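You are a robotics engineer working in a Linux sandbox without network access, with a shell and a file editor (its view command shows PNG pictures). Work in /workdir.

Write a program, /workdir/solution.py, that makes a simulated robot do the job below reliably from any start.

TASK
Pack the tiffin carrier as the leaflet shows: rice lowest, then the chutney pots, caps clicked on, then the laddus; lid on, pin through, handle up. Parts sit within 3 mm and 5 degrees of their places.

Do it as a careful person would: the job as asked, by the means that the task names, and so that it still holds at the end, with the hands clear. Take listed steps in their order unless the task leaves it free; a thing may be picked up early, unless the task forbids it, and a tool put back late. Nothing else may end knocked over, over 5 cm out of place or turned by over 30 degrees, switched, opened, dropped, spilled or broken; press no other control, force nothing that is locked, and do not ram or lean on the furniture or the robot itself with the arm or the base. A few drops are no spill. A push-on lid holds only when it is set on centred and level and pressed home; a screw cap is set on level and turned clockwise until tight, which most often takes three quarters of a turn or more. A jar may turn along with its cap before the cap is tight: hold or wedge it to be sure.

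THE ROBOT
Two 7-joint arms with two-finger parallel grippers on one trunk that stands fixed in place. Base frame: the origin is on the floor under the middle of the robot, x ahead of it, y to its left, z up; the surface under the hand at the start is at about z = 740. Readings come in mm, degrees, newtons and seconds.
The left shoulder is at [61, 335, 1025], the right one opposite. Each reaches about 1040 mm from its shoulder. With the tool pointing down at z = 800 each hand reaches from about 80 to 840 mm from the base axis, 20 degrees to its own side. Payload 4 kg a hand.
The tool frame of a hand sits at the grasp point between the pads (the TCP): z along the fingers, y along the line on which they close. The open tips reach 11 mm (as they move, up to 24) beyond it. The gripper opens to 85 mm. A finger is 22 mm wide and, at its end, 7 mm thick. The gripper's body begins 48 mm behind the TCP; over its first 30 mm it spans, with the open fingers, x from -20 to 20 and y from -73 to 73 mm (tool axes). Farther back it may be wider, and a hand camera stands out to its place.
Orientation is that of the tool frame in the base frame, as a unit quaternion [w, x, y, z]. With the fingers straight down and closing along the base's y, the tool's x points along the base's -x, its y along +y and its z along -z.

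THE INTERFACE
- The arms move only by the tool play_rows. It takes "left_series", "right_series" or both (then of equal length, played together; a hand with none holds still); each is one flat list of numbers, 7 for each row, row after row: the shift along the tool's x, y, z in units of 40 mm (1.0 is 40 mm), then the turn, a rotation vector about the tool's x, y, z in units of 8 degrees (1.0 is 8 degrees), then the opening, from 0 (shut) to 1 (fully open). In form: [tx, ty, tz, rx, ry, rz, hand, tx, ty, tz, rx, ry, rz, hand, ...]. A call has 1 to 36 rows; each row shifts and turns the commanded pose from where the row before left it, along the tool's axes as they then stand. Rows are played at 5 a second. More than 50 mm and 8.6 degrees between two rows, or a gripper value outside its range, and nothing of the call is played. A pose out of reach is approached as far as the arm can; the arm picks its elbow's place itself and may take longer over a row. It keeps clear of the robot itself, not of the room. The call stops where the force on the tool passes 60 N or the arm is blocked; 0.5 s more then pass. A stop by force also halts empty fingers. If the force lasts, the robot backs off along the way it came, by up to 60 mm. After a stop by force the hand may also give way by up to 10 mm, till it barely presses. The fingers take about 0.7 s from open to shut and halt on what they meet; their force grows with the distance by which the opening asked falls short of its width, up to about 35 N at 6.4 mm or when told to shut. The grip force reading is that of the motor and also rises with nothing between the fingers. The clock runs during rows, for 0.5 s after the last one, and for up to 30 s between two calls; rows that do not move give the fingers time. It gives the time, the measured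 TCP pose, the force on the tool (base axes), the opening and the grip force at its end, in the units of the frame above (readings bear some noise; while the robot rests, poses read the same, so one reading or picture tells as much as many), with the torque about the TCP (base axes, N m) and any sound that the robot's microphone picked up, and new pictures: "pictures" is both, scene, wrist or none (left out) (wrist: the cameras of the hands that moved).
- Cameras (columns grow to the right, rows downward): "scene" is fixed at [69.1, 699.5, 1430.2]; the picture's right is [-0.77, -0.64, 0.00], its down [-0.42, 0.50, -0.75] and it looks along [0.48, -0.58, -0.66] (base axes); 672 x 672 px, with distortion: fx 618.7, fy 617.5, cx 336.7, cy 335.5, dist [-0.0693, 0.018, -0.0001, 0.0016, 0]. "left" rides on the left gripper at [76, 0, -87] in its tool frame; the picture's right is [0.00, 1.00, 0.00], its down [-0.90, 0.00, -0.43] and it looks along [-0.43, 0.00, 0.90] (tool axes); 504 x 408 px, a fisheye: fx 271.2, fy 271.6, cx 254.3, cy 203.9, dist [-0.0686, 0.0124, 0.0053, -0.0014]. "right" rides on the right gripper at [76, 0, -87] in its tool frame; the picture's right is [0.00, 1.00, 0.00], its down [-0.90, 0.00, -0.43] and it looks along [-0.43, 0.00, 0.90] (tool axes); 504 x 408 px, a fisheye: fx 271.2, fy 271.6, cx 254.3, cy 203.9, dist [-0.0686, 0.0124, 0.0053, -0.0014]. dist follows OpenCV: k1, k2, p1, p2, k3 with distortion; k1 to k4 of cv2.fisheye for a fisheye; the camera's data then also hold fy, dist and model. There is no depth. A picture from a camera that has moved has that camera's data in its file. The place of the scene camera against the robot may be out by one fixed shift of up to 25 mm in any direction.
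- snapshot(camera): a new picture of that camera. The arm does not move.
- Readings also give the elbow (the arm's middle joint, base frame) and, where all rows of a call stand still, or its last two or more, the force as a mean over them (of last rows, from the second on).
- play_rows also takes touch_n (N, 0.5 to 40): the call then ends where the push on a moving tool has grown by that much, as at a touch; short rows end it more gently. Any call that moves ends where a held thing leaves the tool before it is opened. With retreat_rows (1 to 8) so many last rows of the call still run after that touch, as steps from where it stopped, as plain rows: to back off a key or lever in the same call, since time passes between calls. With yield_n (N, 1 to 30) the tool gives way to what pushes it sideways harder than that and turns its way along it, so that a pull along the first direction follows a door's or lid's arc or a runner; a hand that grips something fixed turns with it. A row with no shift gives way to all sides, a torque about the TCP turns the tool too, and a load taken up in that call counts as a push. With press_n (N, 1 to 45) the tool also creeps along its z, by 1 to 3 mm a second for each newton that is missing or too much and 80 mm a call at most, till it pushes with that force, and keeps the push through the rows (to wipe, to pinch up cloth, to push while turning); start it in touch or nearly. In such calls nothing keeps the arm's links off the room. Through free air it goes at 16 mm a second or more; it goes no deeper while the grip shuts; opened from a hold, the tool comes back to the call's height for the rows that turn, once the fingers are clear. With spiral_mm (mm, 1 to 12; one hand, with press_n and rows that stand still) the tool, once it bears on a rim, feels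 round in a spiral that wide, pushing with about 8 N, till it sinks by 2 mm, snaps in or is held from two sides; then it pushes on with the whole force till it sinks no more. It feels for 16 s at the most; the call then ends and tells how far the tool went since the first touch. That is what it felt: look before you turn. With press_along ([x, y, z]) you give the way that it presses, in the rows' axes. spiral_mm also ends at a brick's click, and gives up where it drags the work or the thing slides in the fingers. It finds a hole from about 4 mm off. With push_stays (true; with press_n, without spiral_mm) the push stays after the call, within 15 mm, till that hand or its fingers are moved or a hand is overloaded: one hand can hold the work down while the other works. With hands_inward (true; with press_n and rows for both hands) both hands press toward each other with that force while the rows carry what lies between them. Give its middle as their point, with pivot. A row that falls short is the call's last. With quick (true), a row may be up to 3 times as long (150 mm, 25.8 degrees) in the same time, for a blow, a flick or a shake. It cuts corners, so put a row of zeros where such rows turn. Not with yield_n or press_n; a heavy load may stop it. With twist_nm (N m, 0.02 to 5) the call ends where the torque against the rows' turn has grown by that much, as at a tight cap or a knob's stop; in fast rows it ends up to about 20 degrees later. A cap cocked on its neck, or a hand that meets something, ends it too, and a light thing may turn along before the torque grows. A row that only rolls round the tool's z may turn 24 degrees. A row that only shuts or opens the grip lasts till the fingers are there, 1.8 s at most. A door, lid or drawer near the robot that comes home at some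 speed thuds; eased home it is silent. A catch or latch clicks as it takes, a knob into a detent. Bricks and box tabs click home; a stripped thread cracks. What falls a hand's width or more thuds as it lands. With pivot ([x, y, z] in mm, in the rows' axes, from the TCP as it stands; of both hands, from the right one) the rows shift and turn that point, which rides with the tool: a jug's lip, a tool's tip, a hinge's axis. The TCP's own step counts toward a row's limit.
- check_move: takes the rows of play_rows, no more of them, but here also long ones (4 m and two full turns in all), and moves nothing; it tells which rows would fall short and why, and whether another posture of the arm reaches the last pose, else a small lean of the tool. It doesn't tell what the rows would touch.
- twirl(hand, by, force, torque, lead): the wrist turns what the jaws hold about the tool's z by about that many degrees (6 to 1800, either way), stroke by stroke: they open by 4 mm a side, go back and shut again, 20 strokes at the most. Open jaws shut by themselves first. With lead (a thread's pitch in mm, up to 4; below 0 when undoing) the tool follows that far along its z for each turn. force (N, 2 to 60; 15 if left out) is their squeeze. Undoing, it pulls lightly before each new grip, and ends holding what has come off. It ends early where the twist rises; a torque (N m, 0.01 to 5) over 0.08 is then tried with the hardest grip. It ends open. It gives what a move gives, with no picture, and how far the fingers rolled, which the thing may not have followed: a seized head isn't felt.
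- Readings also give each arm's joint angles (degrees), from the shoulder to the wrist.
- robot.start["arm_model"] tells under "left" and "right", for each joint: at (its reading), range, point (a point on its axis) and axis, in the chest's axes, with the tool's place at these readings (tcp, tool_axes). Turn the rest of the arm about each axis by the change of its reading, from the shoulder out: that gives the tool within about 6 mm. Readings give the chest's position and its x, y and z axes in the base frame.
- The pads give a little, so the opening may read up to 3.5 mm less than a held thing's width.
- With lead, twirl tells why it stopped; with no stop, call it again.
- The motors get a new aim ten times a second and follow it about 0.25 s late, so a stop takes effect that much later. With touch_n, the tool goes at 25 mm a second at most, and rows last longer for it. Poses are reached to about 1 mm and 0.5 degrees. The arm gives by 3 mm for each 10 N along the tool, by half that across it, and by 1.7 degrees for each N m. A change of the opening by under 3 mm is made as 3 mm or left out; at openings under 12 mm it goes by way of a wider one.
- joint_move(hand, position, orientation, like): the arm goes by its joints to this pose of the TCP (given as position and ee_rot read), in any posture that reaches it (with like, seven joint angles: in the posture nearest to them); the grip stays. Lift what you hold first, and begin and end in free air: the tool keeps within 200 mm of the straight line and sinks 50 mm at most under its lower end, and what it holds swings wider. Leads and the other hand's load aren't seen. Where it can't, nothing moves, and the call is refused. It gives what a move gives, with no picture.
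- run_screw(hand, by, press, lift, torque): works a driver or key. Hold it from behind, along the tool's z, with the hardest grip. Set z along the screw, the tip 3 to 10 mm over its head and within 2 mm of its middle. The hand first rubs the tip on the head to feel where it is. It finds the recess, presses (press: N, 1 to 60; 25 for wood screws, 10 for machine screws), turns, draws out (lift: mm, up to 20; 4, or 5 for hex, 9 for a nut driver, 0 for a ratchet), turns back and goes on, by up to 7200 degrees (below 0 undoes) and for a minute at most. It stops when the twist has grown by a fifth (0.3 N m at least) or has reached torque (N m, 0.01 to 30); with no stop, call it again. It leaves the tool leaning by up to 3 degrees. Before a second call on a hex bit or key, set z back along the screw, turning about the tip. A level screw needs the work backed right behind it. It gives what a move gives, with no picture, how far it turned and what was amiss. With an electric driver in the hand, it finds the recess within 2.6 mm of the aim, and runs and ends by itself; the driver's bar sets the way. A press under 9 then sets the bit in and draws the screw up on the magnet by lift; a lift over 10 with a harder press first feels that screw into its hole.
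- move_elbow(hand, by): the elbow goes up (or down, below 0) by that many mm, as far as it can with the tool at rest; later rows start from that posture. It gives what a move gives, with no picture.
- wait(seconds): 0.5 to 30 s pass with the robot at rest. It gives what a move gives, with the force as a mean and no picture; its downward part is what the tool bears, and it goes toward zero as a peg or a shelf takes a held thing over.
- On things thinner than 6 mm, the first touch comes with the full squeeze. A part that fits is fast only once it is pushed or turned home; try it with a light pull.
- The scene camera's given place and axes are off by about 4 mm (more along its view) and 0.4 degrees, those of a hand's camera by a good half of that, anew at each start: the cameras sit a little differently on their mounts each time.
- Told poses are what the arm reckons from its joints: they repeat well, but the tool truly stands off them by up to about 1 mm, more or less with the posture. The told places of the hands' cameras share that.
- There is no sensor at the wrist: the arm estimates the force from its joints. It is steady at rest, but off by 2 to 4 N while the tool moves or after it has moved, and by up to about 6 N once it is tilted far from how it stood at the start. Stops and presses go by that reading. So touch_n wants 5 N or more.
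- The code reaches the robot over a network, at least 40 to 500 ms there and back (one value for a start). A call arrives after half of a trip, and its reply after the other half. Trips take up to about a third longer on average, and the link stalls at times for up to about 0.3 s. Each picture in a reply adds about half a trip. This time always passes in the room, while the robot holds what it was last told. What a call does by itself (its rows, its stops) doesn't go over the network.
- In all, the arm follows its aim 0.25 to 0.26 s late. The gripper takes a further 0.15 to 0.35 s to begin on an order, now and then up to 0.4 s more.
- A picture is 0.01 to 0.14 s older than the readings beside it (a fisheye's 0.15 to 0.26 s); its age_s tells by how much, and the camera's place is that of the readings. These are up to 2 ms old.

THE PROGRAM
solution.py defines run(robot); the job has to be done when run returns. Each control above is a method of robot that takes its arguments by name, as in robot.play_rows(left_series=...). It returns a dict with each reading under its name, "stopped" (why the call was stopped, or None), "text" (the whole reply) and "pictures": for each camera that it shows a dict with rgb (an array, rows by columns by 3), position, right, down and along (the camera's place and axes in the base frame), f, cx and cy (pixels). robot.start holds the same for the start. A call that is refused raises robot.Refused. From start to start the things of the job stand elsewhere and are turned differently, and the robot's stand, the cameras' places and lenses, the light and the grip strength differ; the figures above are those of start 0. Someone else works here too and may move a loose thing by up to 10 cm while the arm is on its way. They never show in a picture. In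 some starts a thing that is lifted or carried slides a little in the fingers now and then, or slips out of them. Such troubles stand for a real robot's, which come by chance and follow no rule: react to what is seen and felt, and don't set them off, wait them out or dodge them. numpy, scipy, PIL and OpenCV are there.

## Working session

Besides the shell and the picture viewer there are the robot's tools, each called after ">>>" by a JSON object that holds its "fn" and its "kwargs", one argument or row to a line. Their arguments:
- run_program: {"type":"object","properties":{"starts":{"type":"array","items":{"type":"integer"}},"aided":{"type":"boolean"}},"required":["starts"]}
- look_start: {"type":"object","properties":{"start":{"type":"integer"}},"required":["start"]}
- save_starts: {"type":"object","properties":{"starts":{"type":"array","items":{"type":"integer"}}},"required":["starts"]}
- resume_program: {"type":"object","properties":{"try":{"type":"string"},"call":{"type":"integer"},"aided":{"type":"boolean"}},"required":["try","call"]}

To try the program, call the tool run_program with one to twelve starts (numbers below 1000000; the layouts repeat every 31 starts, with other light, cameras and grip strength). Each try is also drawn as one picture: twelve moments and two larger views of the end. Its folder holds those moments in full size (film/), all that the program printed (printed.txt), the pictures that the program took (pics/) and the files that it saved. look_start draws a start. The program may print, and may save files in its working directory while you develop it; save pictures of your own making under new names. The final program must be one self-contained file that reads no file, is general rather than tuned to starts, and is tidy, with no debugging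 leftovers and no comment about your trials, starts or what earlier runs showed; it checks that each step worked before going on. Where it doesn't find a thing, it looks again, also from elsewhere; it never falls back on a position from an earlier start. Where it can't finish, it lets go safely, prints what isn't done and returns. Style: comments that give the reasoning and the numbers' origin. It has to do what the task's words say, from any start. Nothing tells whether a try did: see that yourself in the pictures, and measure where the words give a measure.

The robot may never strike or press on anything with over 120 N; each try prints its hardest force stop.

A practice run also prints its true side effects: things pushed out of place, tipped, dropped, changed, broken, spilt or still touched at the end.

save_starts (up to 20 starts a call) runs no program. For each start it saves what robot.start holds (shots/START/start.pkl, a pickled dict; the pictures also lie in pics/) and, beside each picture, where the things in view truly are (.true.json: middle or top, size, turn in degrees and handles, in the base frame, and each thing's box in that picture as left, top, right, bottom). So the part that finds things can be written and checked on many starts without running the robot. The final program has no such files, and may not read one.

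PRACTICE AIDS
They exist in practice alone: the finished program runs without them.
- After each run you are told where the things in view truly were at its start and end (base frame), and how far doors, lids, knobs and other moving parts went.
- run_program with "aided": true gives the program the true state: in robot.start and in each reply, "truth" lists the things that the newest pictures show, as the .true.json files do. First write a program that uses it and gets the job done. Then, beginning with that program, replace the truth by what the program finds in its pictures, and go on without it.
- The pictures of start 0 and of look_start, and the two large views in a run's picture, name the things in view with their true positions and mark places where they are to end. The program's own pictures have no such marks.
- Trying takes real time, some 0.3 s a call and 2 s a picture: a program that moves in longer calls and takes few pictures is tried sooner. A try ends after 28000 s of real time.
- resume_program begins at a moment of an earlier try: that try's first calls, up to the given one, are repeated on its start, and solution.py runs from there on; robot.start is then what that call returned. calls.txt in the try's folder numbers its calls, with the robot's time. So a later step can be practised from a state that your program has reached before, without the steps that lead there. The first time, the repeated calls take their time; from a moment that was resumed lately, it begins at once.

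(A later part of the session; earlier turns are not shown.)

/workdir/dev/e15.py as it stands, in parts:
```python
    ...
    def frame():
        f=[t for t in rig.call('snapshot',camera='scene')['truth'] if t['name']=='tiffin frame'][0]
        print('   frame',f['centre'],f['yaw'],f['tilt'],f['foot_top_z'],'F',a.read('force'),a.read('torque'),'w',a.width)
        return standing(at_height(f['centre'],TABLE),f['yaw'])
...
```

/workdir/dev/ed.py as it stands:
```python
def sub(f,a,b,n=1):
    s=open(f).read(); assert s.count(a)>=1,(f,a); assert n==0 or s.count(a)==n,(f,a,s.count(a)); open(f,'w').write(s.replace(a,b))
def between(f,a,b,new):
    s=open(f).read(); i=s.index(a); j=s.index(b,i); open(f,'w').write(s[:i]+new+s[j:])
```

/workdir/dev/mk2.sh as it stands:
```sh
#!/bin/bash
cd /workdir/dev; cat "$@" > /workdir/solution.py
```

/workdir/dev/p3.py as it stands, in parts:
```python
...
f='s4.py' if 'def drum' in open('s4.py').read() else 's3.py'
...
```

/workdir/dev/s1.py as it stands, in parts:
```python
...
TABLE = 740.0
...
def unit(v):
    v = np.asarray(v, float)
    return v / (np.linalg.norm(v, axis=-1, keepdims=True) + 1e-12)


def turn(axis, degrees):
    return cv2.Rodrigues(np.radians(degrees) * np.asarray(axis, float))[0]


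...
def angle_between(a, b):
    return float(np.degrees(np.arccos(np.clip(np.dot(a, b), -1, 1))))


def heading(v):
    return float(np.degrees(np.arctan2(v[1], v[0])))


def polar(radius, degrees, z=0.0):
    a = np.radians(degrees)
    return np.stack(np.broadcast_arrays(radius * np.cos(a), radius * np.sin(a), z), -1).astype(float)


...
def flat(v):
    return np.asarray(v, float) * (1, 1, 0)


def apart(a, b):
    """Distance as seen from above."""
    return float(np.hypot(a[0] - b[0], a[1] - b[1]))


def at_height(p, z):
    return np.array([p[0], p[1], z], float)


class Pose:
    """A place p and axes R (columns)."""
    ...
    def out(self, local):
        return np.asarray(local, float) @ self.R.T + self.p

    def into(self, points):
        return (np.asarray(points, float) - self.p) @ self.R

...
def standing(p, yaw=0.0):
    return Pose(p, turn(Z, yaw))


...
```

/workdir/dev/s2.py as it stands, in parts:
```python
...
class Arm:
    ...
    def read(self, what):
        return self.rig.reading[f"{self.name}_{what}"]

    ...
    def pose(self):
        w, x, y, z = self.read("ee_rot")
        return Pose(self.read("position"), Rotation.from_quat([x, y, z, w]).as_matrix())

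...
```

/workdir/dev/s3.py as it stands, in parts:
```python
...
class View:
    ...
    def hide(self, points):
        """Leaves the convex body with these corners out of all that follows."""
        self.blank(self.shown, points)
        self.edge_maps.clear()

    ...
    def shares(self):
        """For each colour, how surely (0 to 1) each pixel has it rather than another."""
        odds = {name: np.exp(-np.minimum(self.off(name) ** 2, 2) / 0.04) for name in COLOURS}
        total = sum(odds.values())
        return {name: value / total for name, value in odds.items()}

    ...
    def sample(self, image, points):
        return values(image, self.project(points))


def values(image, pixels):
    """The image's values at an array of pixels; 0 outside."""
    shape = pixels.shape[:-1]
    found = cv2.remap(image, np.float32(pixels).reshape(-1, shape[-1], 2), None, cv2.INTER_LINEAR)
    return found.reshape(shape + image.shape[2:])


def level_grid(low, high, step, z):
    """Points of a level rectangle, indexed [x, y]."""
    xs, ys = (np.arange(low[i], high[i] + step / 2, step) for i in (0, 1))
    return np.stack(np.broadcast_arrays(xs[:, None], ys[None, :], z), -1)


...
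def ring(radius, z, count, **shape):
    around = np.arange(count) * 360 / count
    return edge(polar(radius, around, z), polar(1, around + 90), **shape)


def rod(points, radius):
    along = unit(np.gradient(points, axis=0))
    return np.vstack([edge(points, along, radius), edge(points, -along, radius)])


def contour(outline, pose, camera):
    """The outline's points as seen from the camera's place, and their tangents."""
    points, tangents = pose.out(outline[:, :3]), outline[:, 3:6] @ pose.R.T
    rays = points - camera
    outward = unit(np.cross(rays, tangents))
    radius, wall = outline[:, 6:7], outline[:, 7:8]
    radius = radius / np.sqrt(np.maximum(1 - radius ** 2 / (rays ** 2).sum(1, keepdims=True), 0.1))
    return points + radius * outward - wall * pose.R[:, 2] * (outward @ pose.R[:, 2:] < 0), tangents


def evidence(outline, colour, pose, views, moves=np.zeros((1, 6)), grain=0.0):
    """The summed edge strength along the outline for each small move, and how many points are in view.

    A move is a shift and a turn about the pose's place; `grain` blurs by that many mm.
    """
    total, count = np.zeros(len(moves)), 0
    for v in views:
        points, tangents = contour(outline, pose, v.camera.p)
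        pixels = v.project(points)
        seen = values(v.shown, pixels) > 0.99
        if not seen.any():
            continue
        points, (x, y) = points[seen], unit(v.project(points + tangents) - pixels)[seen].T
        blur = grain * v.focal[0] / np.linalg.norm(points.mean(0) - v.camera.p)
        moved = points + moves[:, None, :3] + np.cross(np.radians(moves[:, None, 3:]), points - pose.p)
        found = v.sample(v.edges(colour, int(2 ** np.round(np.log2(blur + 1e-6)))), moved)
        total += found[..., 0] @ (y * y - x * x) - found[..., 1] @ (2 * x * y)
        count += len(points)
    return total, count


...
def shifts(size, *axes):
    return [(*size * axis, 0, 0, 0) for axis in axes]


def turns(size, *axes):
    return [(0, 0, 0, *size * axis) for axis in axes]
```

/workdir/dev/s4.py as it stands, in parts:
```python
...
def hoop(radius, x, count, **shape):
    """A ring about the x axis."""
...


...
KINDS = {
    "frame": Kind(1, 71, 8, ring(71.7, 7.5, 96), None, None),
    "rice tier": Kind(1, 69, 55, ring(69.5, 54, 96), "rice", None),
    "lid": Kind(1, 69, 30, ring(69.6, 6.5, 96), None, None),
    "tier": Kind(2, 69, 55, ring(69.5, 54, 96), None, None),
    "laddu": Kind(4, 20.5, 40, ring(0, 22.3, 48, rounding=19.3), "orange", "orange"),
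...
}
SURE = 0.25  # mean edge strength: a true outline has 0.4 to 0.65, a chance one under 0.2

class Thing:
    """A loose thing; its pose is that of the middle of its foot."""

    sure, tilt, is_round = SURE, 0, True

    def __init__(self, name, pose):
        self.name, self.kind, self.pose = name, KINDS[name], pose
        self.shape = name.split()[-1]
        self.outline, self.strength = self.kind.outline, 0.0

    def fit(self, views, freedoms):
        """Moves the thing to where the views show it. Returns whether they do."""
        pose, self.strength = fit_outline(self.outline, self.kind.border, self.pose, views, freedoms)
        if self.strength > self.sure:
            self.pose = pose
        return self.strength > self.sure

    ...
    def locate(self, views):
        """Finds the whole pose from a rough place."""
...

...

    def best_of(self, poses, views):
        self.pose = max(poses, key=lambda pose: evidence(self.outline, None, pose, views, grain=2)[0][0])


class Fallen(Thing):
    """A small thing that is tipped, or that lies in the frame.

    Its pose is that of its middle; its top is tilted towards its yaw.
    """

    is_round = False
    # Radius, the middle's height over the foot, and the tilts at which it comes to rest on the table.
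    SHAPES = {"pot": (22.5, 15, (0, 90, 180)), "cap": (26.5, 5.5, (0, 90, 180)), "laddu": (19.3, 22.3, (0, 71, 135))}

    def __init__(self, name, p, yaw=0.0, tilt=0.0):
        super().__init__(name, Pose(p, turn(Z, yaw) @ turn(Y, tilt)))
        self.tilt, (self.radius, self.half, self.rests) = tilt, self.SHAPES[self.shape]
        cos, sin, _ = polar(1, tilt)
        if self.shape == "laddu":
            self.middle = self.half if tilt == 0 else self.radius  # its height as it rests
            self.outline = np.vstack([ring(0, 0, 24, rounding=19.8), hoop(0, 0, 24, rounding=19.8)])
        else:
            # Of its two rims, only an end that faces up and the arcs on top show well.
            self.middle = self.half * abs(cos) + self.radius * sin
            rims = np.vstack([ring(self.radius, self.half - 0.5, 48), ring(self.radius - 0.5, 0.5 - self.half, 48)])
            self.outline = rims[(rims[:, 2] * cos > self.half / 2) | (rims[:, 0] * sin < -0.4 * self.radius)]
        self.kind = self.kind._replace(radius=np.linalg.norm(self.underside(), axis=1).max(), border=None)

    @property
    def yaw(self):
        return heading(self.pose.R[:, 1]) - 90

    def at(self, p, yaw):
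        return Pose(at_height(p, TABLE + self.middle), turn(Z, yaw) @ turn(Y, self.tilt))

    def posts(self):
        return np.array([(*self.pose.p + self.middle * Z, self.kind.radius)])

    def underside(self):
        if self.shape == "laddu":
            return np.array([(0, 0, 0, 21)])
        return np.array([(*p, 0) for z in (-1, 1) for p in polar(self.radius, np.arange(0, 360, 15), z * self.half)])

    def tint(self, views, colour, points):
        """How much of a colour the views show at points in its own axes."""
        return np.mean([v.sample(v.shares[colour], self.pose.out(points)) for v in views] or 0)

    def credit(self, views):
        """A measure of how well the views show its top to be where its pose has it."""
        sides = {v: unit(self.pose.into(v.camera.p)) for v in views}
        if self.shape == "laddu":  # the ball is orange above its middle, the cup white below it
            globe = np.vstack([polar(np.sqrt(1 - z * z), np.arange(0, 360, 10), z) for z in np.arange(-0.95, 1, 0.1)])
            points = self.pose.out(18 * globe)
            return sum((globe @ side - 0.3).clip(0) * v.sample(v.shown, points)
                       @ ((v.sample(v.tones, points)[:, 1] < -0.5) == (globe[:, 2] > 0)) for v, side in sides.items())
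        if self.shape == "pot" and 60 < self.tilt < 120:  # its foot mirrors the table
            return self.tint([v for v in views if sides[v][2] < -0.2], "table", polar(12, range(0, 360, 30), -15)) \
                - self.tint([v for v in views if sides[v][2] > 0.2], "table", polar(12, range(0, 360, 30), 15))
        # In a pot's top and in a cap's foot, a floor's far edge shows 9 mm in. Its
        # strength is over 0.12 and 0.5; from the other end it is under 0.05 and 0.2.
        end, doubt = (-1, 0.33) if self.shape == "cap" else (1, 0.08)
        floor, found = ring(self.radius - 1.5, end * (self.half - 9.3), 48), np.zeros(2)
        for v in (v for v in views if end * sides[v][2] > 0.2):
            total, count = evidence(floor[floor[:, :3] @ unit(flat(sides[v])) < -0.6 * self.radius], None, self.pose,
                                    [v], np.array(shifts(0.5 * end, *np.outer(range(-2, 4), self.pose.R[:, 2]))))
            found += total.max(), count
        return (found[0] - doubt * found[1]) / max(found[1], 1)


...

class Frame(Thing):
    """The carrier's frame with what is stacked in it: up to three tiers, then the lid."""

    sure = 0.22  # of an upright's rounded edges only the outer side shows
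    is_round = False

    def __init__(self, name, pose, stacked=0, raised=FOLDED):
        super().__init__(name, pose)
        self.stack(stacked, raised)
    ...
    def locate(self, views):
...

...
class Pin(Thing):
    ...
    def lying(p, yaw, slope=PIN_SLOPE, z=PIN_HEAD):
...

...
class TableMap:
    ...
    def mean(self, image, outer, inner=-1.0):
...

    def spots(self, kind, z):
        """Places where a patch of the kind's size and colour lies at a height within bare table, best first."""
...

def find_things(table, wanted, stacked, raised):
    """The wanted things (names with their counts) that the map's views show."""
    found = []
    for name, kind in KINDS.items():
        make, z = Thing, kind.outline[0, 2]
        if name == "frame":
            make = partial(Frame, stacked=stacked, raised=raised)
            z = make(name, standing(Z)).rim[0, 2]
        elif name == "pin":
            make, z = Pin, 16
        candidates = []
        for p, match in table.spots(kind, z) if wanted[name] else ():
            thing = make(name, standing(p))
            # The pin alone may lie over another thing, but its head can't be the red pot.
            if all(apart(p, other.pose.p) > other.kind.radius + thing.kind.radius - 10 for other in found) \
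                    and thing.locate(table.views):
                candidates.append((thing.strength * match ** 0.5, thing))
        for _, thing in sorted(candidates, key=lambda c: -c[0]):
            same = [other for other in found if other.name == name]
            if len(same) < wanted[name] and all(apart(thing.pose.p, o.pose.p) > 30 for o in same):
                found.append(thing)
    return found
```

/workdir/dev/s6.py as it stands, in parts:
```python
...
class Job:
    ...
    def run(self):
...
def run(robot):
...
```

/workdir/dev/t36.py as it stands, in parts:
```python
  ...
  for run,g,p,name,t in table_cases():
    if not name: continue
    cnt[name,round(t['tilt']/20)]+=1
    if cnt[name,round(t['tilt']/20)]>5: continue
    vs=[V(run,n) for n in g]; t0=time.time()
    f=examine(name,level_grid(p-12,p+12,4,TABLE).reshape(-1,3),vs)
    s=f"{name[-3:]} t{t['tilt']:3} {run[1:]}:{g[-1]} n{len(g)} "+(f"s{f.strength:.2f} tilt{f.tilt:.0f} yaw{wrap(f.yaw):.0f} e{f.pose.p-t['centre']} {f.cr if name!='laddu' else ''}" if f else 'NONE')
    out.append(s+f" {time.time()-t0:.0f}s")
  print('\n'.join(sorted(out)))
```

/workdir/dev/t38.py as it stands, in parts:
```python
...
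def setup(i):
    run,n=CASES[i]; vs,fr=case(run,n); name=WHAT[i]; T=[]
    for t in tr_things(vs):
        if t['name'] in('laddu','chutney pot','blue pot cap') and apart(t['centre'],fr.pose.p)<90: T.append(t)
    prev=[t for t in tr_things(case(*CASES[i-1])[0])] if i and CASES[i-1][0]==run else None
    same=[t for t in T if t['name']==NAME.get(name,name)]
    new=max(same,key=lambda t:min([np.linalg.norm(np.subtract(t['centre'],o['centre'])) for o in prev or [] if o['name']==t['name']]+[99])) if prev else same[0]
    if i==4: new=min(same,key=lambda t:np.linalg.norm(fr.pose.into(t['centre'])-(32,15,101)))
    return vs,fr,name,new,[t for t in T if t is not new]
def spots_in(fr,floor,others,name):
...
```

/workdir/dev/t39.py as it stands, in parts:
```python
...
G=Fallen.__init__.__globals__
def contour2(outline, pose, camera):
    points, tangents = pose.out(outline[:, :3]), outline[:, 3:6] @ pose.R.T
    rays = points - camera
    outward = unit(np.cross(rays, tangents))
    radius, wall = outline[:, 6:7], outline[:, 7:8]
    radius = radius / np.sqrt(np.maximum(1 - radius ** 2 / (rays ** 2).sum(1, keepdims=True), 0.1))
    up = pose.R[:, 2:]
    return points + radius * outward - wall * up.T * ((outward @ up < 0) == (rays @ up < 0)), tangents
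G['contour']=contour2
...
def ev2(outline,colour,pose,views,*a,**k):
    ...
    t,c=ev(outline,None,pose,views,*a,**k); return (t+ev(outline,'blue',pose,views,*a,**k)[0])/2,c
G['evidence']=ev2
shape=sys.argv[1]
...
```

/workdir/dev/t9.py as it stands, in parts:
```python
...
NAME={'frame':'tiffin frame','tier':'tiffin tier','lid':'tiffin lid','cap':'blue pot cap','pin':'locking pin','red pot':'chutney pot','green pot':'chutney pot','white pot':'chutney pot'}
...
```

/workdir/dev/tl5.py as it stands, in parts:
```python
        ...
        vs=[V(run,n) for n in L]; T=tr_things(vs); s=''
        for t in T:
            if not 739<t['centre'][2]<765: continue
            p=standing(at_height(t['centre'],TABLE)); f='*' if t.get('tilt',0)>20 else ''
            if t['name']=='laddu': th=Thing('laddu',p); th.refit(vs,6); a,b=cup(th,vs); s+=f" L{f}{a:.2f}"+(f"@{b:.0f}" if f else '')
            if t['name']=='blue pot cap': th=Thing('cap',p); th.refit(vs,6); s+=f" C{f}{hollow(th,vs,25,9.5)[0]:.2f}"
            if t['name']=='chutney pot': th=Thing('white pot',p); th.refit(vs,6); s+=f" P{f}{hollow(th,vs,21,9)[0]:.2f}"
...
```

```bash
cd /workdir/dev; python - <<'E'
from ed import *
sub('t38.py',"    return vs,fr,name,new,[t for t in T if t is not new]","""    for t in T:
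        if t is not new and t['name']==NAME.get(name,name):
            r=t['size'][0]/2 if t['tilt']>30 else KINDS[name].radius
            for v in vs: v.hide(np.vstack([polar(r+2,np.arange(0,360,15),z)+flat(t['centre']) for z in t['foot_top_z']]))
    return vs,fr,name,new,[]""")
sub('t39.py',"G['evidence']=ev2","""def ev3(outline,colour,pose,views,*a,**k):
    t,c=ev2(outline,colour,pose,views,*a,**k); return t,max(c,.8*len(outline)*len(views))
G['evidence']=ev3""")
sub('s3.py',"""        seen = values(v.shown, pixels) > 0.99
        if not seen.any():""","""        seen = (values(v.shown, pixels) > 0.99) | (len(moves)>3200 or grain==2)
        if not seen.any():""")
E
(python t39.py pot > o1.txt 2>&1 & python t39.py cap > o2.txt 2>&1; wait); cat o1.txt o2.txt
```

```text
[88, 88, 48, 6, 0, 88, 88, 88, 88, 88]
ar n  | 0.31 t89 1,-2 | 0.28 t98 5,2 | 0.51 t47 2,-2 | 0.43 t11 1,1 | 0.49 t9 1,-1 | 0.30 t90 2,-0 | 0.29 t90 3,-0 | 0.34 t90 0,-0 | 0.26 t90 1,-0 | 0.25 t90 1,-0
ars n  | 0.23 t105 22,-1 | 0.26 t85 34,13 | 0.38 t48 1,-1 | 0.41 t11 1,1 | 0.46 t0 2,-2 | 0.28 t90 1,-0 | 0.27 t90 2,-0 | 0.29 t90 0,-0 | 0.24 t90 0,-0 | 0.25 t90 1,-0
[13, 0, 91, 24, 0, 101, 23, 90, 90]
ar n  | 0.55 t16 2,0 | 0.49 t2 1,-4 | 0.36 t79 15,9 | 0.53 t13 2,-5 | 0.54 t2 1,-4 | 0.30 t71 23,2 | 0.48 t15 2,-5 | 0.41 t90 1,-0 | 0.41 t90 1,-0
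sr b  | 0.57 t18 2,3 | 0.61 t21 1,4 | 0.29 t84 5,-2 | 0.66 t25 1,1 | 0.56 t16 1,4 | 0.49 t103 2,1 | 0.66 t21 1,1 | 0.47 t90 1,-0 | 0.38 t90 1,-0
ars m  | 0.53 t169 2,1 | 0.53 t9 1,-1 | 0.31 t78 14,-1 | 0.57 t12 1,-2 | 0.52 t5 1,-1 | 0.32 t80 2,1 | 0.55 t169 1,-2 | 0.38 t90 1,-0 | 0.30 t90 1,-0
```

```bash
cd /workdir/dev; cp bak33/s3.py s3.py; cat > p11.py <<'E'
from ed import *
# ---- s3
sub('s3.py','''    return points + radius * outward - wall * pose.R[:, 2] * (outward @ pose.R[:, 2:] < 0), tangents''',
'''    up = pose.R[:, 2:]
    return points + radius * outward - wall * up.T * ((outward @ up < 0) == (rays @ up < 0)), tangents''')
sub('s3.py','moves=np.zeros((1, 6)), grain=0.0):','moves=np.zeros((1, 6)), grain=0.0, hidden_too=False):')
sub('s3.py','''for each small move, and how''','''for each move, and how''')
sub('s3.py','seen = values(v.shown, pixels) > 0.99\n','seen = (values(v.shown, pixels) > 0.99) | hidden_too\n')
# ---- s4
sub('s4.py','sure, tilt, is_round = SURE, 0, True','sure, is_round = SURE, True')
sub('s4.py','''    def fit(self, views, freedoms):''','''    @property
    def is_big(self):
        return self.kind.radius > 50

    def at(self, p, yaw):
        """Its pose as it rests at a place on the table."""
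        return standing(p, yaw)

    def fit(self, views, freedoms):''')
sub('s4.py','''    def best_of(self''','''    def hull(self):
        """Points that enclose it."""
        foot = self.underside()[:, :3] * 1.05
        return self.pose.out(np.vstack([foot, foot + self.kind.height * Z]))

    def best_of(self''')
between('s4.py','class Fallen(Thing):','class Frame(Thing):','''class Fallen(Thing):
    """A small thing that is tipped, or that lies in the frame.

    Its pose is that of its middle; its top is tilted towards the yaw.
    """

    sure, is_round = 0.2, False  # steel on its side mirrors the table, and gives only 0.25
    # Radius, the middle's height over the foot, and the tilts at which it comes to rest on the table.
    SHAPES = {"pot": (22.5, 15, (0, 90, 180)), "cap": (26.5, 5.5, (0, 90, 180)), "laddu": (19.3, 22.3, (0, 71, 135))}

    def __init__(self, name, p, yaw=0.0, tilt=0.0):
        super().__init__(name, Pose(p, turn(Z, yaw) @ turn(Y, tilt)))
        self.tilt, (radius, self.half, self.rests) = tilt, self.SHAPES[self.shape]
        cos, sin, _ = polar(1, tilt)
        if self.shape == "laddu":
            self.middle = self.half if tilt == 0 else radius  # its height as it rests
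            self.outline = np.vstack([ring(0, 0, 24, rounding=19.8), hoop(0, 0, 24, rounding=19.8)])
            self.body = 1.1 * radius * GLOBE[::3]
        else:
            self.middle, end = self.half * abs(cos) + radius * sin, self.half - 0.5
            rims = np.vstack([ring(radius, end, 48), ring(radius - 0.5, -end, 48)])
            # Of a pot, the arcs on top show best; of a cap, the border of its blue.
            self.outline = np.vstack([
                rims[rims[:, 2] * cos > end / 2] if abs(cos) > 0.5 else rims[:0],
                ring(radius, end, 48, wall=2 * end) if self.shape == "cap" else rims[rims[:, 0] * sin < -0.4 * radius],
                rod(np.outer(np.linspace(-0.8, 0.8, int(0.7 * self.half)) * self.half, Z), radius)[:None if sin > 0.5 else 0]])
            self.body = rims[::2, :3]
        self.kind = self.kind._replace(radius=np.linalg.norm(self.body, axis=1).max(),
                                       border="blue" if self.shape == "cap" else None)

    @property
    def yaw(self):
        return heading(self.pose.R[:, 1]) - 90

    @property
    def on_table(self):
        return self.pose.p[2] - self.middle < TABLE + 6

    def at(self, p, yaw):
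        return Pose(at_height(p, TABLE + self.middle), turn(Z, yaw) @ turn(Y, self.tilt))

    def refit(self, views, by):
        return super().refit(views, min(by, 5))  # further off, a neighbour's edges could pass for its own

    def posts(self):
        return np.array([(*self.pose.p + self.middle * Z, self.kind.radius)])

    def underside(self):
        """It may lie against a wall, which it can then be lifted along."""
        return np.column_stack([0.85 * self.body, np.zeros(len(self.body))])

    def hull(self):
        return self.pose.out(1.1 * self.body)

    def tint(self, views, colour, z):
        """How much of a colour the views show at a level across its axis."""
        return np.mean([v.sample(v.shares[colour], self.pose.out(polar(12, range(0, 360, 30), z))) for v in views] or 0)

    def credit(self, views):
        """A measure of how well the views show its top to be where its pose has it."""
        sides = {v: unit(self.pose.into(v.camera.p)) for v in views}
        if self.shape == "laddu":  # the ball is orange above its middle, the cup white below it
            points = self.pose.out(18 * GLOBE)
            return sum((GLOBE @ side - 0.3).clip(0) * v.sample(v.shown, points)
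                       @ ((v.sample(v.tones, points)[:, 1] < -0.5) == (GLOBE[:, 2] > 0)) for v, side in sides.items())
        if self.shape == "pot" and 60 < self.tilt < 120:  # its foot mirrors the table
            return sum(-end * self.tint([v for v in views if end * sides[v][2] > 0.2], "table", end * self.half)
                       for end in (-1, 1))
        # In a pot's top and in a cap's foot, a floor's far edge shows 9 mm in. Its
        # strength is over 0.12 and 0.38; from the other end it is under 0.05 and 0.18.
        end, doubt, radius = (-1, 0.28, 25) if self.shape == "cap" else (1, 0.08, 21)
        floor, found = ring(radius, end * (self.half - 9.3), 48), np.zeros(2)
        for v in (v for v in views if end * sides[v][2] > 0.2):
            total, count = evidence(floor[floor[:, :3] @ unit(flat(sides[v])) < -0.6 * radius], None, self.pose,
                                    [v], np.array(shifts(0.5 * end, *np.outer(range(-2, 4), self.pose.R[:, 2]))))
            found += total.max(), count
        return (found[0] - doubt * found[1]) / max(found[1], 1)

    def settled(self, yaw, tilt):
        """The thing at this place with its top tilted so; as it rests on the table, if it nearly does."""
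        thing = Fallen(self.name, self.pose.p, yaw, min(self.rests, key=lambda rest: abs(rest - tilt)))
        if thing.on_table and abs(thing.tilt - tilt) < 18:
            thing.pose = thing.at(self.pose.p, yaw)
        else:
            thing = Fallen(self.name, self.pose.p, yaw, tilt)
        thing.strength = self.strength
        return thing


def examine(name, spots, views):
    """A small thing, however it lies, that the views show resting on one of the spots; or None."""
    is_ball, rough = name == "laddu", []
    moves = np.hstack([spots - spots.mean(0), 0 * spots])

    def strengths(thing, *moves, **options):
        total, count = evidence(thing.outline, thing.kind.border, thing.pose, views, *moves, **options, hidden_too=True)
        return total / count

    ways = [(yaw, tilt) for tilt, step in ((0, 360), (22, 45), (45, 30), (68, 24), (90, 15)) for yaw in range(0, 360, step)]
    for way in ways[:1] if is_ball else ways:
        thing = Fallen(name, spots.mean(0), *way)
        thing.pose.p += thing.middle * Z
        found = strengths(thing, moves, grain=2)
        thing.pose.p += moves[found.argmax(), :3]
        rough.append((found.max(), thing))
    things = [thing for _, thing in sorted(rough, key=lambda r: -r[0])[:6]
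              if thing.fit(views, shifts(5, X, Y, Z) + turns(12, X, Y) * (not is_ball))]
    best = max(things, key=strengths, default=None)
    if best is None or strengths(best) < best.sure:
        return None
    tops = np.outer((1, -1), best.pose.R[:, 2])
    ways = product(range(0, 360, 10), best.rests) if is_ball else [(heading(top), angle_between(top, Z)) for top in tops]
    thing = max((best.settled(*way) for way in ways), key=lambda t: t.credit(views))
    if thing.tilt or not thing.on_table:
        return thing
    upright = Thing(name, standing(at_height(thing.pose.p, TABLE)))
    return upright if thing.tint(views, upright.kind.colour, 5) > 0.4 and upright.refit(views, 4) else None


''')
sub('s4.py','''SURE = 0.25''','''GLOBE = np.vstack([polar(np.sqrt(1 - z * z), range(0, 360, 10), z) for z in np.arange(-0.95, 1, 0.1)])  # even in area
SURE = 0.25''')
sub('s4.py','''    @property
    def is_flat(self):''','''    def at(self, p, yaw):
        return self.lying(p, yaw)

    @property
    def is_flat(self):''')
between('s4.py','def find_things(','        make, z = Thing','''def find_things(table, wanted, known, stacked, raised):
    """The wanted things (names with their counts) that the map's views show, the known ones among them."""
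    found = list(known)
    for name, kind in KINDS.items():
''')
sub('s4.py','table.spots(kind, z) if wanted[name] else ():','table.spots(kind, z) if wanted[name] > sum(t.name == name for t in known) else ():')
sub('s4.py','''            if all(apart(p, other.pose.p) > other.kind.radius + thing.kind.radius - 10 for other in found) \\
                    and thing.locate(table.views):''','''            if all(apart(p, other.pose.p) > other.kind.radius + thing.kind.radius - 10 for other in found) \\
                    and thing.locate(table.views):''')
s=open('t36.py').read()
between('t36.py',"    s=f\"{name[-3:]}","    out.append",'''    s=f"{name[-3:]} t{t['tilt']:3} {run[1:]}:{g[-1]} n{len(g)} "+(f"s{f.strength:.2f} tilt{getattr(f,'tilt','-')} e{(f.pose.p-t['centre'])[:2]}" if f else 'NONE')
''')
sub('t36.py',"    if not name: continue\n","""    if not name:
        cnt['no']+=1
        if cnt['no']%3==0:
            vs=[V(run,n) for n in g]; fs=[examine(nm,level_grid(p-16,p+16,4,TABLE).reshape(-1,3),vs) for nm in('laddu','cap','red pot')]
            out.append(f"none {run[1:]}:{g[-1]} n{len(g)} {p[:2]} "+str([f and (round(float(f.strength),2),round(getattr(f,'tilt',-1))) for f in fs]))
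        continue
    if name=='white pot': name=max(('red pot','green pot','white pot'),key=lambda nm:V(run,g[0]).sample(V(run,g[0]).shares[KINDS[nm].colour],np.array([t['centre']])+5*Z).mean())
""")
sub('t36.py','>5: continue','>4: continue')
E
python p11.py; (python t36.py > o1.txt 2>&1 & python t38.py > o2.txt 2>&1; wait); cat o1.txt o2.txt
```

```text
cap t  0 29_start7:103 n3 s0.68 tilt- e[ 0.2 -0.1] 3s
cap t  0 29_start7:118 n3 s0.67 tilt- e[0.3 0.1] 3s
cap t  0 29_start9:100 n3 s0.68 tilt- e[ 0.4 -0.6] 3s
cap t  0 29_start9:143 n3 s0.71 tilt- e[-0.5 -0.9] 3s
cap t 90 29_start33:133 n3 s0.38 tilt90 e[-0.7  0.6] 2s
cap t 90 29_start9:134 n3 s0.47 tilt90 e[-0.4 -1.4] 2s
cap t180 30_start9:179 n3 s0.60 tilt180 e[ 0.7 -0.6] 3s
cap t180 33_start0:356 n3 s0.58 tilt180 e[ 0.4 -0.7] 4s
cap t180 33_start0:413 n3 s0.58 tilt180 e[ 0.3 -1.3] 3s
cap t180 33_start0:484 n3 s0.59 tilt180 e[-0.  -0.8] 3s
ddu t  0 29_start7:201 n3 s0.58 tilt- e[0.2 0.3] 0s
ddu t  0 29_start7:61 n1 s0.61 tilt- e[1.2 0.8] 0s
ddu t  0 29_start9:227 n3 s0.53 tilt- e[-0.  -0.6] 0s
ddu t  0 29_start9:61 n1 s0.65 tilt- e[-0.2  0.2] 0s
ddu t 71 29_start7:238 n3 s0.43 tilt71 e[-0.9  2.9] 0s
ddu t 71 29_start7:96 n3 s0.43 tilt71 e[-0.8 -3.3] 0s
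ddu t 71 29_start9:259 n3 s0.47 tilt71 e[-0.4 -2.4] 0s
ddu t 71 29_start9:93 n3 s0.40 tilt71 e[ 1.7 -2.3] 0s
ddu t135 33_start2:701 n3 s0.44 tilt135 e[-1.3 -3.5] 0s
ddu t135 33_start2:760 n3 s0.43 tilt135 e[-1.3 -3.1] 0s
ddu t135 33_start2:841 n3 s0.43 tilt135 e[-1.1 -3.5] 0s
ddu t135 33_start2:900 n3 s0.43 tilt135 e[-1.1 -3.3] 0s
none 29_start7:347 n3 [ 504.7 -562.4] [(0.57, -1), None, None]
none 33_start2:1054 n1 [972.1 -75.6] [None, None, None]
none 33_start2:1157 n3 [ 602.4 -173. ] [None, None, None]
none 33_start2:1211 n1 [998.1 -70.6] [None, None, None]
none 33_start2:1234 n3 [456.4 494. ] [None, None, None]
none 33_start2:1297 n1 [917.6 -40.7] [None, None, None]
none 33_start2:1386 n1 [ 997.1 -487.4] [None, None, None]
none 33_start2:1451 n1 [ 983.8 -633.4] [None, None, None]
none 33_start2:1540 n2 [561.6  31.2] [None, None, (0.21, 113)]
none 33_start2:1597 n2 [ 771.9 -140.3] [None, None, (0.25, 124)]
none 33_start2:1611 n1 [747.5 -67.1] [None, None, None]
none 33_start2:1665 n3 [594.8  83.3] [None, None, None]
none 33_start2:1724 n2 [560.3  31.8] [None, None, (0.22, 119)]
none 33_start2:1785 n3 [ 605.  -172.1] [None, None, None]
none 33_start2:1832 n1 [996.4 -73.3] [None, None, None]
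none 33_start2:1855 n3 [455.6 494. ] [None, None, None]
none 33_start2:1912 n1 [858.8  -3.5] [None, None, (0.22, 90)]
none 33_start2:1969 n1 [ 990.8 -495.2] [None, None, None]
none 33_start2:2017 n1 [ 984.2 -633.9] [None, None, None]
none 33_start2:709 n2 [561.2  34.5] [None, None, None]
none 33_start2:774 n3 [ 602.7 -171.8] [None, None, None]
none 33_start2:853 n1 [970.6 -72.8] [None, None, None]
none 33_start2:916 n1 [ 995.1 -497.4] [None, None, None]
none 33_start2:973 n3 [594.1  83. ] [None, None, None]
pot t  0 29_start33:162 n3 s0.48 tilt- e[-0.6  0.5] 2s
pot t  0 29_start33:246 n3 s0.65 tilt- e[-0.   0.1] 2s
pot t  0 29_start7:156 n3 s0.45 tilt- e[ 0.7 -0.6] 2s
pot t  0 29_start7:243 n2 s0.63 tilt- e[ 0.6 -0.1] 1s
pot t  0 29_start7:456 n3 s0.59 tilt- e[ 1.  -0.4] 2s
pot t  0 29_start9:184 n3 s0.53 tilt- e[ 0.4 -0.5] 2s
pot t  0 29_start9:269 n3 s0.66 tilt- e[ 0.8 -0.4] 2s
pot t  0 29_start9:440 n3 s0.51 tilt- e[ 0.1 -0.3] 2s
pot t 88 28_start1:85 n3 s0.30 tilt90 e[0.7 1.9] 2s
pot t 88 28_start7:88 n3 s0.29 tilt90 e[2.6 0.3] 2s
pot t 88 29_start7:191 n3 s0.34 tilt90 e[-0.1  0.2] 2s
pot t 88 29_start9:220 n3 s0.26 tilt90 e[0.3 1.2] 2s
pot t180 29_start33:289 n3 s0.51 tilt180 e[ 0.7 -0.2] 2s
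pot t180 29_start9:312 n3 s0.55 tilt180 e[-0.1 -0.9] 2s
12 170 green pot t 0 s0.49 tilt9 e[-0.5 -0.5 -1.1] 5s
12 191 red pot t 88 s0.31 tilt89 e[-0.1  1.5 -1.7] 6s
12 234 white pot t 88 s0.29 tilt100 e[3.9 3.7 2.8] 5s
12 258 cap t 13 s0.53 tilt170 e[0.2 1.7 2.2] 8s
12 281 cap t 4 s0.60 tilt175 e[-0.3  0.7  3.4] 8s
14 155 green pot t 0 s0.56 tilt3 e[ 0.2  0.3 -1.4] 5s
14 180 red pot t 48 s0.44 tilt48 e[-1.   1.  -0.5] 6s
14 206 white pot t 6 s0.48 tilt11 e[-0.9  0.9  1.3] 5s
14 232 cap t 0 s0.60 tilt174 e[-0.9 -0.6  0.6] 9s
14 253 cap t 91 s0.29 tilt84 e[ 2.9 -4.2 -2.1] 7s
16 390 cap t 24 s0.63 tilt169 e[ 0.8  0.8 -0.9] 9s
16 416 cap t 0 s0.53 tilt172 e[0.4 0.2 2.1] 8s
16 438 cap t 101 s0.40 tilt79 e[ 0.8 -2.1  0.3] 6s
19 323 cap t 23 s0.63 tilt168 e[ 0.1  1.5 -0.7] 8s
19 350 cap t 0 s0.56 tilt172 e[-0.3  0.8  1.1] 8s
19 376 cap t 0 s0.53 tilt160 e[-1.2 -1.3 10.7] 7s
20 212 laddu t 0 s0.50 tilt0 e[-0.9  1.6 -3.9] 0s
20 236 laddu t 0 s0.55 tilt0 e[-0.  -0.1 -3.9] 0s
```

```bash
cd /workdir/dev; ls -la s?.py dbg.py sim.py mk2.sh; wc -l s?.py
```

```text
-rw-r--r-- 1 agent agent  6063 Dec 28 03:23 dbg.py
-rwxr-xr-x 1 agent agent    61 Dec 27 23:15 mk2.sh
-rw-r--r-- 1 agent agent  6878 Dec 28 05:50 s1.py
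-rw-r--r-- 1 agent agent 10724 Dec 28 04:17 s2.py
-rw-r--r-- 1 agent agent 12882 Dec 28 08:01 s3.py
-rw-r--r-- 1 agent agent 22962 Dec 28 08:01 s4.py
-rw-r--r-- 1 agent agent 19011 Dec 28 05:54 s5.py
-rw-r--r-- 1 agent agent 29624 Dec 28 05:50 s6.py
-rw-r--r-- 1 agent agent  2782 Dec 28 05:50 sim.py
   207 s1.py
   220 s2.py
   267 s3.py
   456 s4.py
   329 s5.py
   607 s6.py
  2086 total
```

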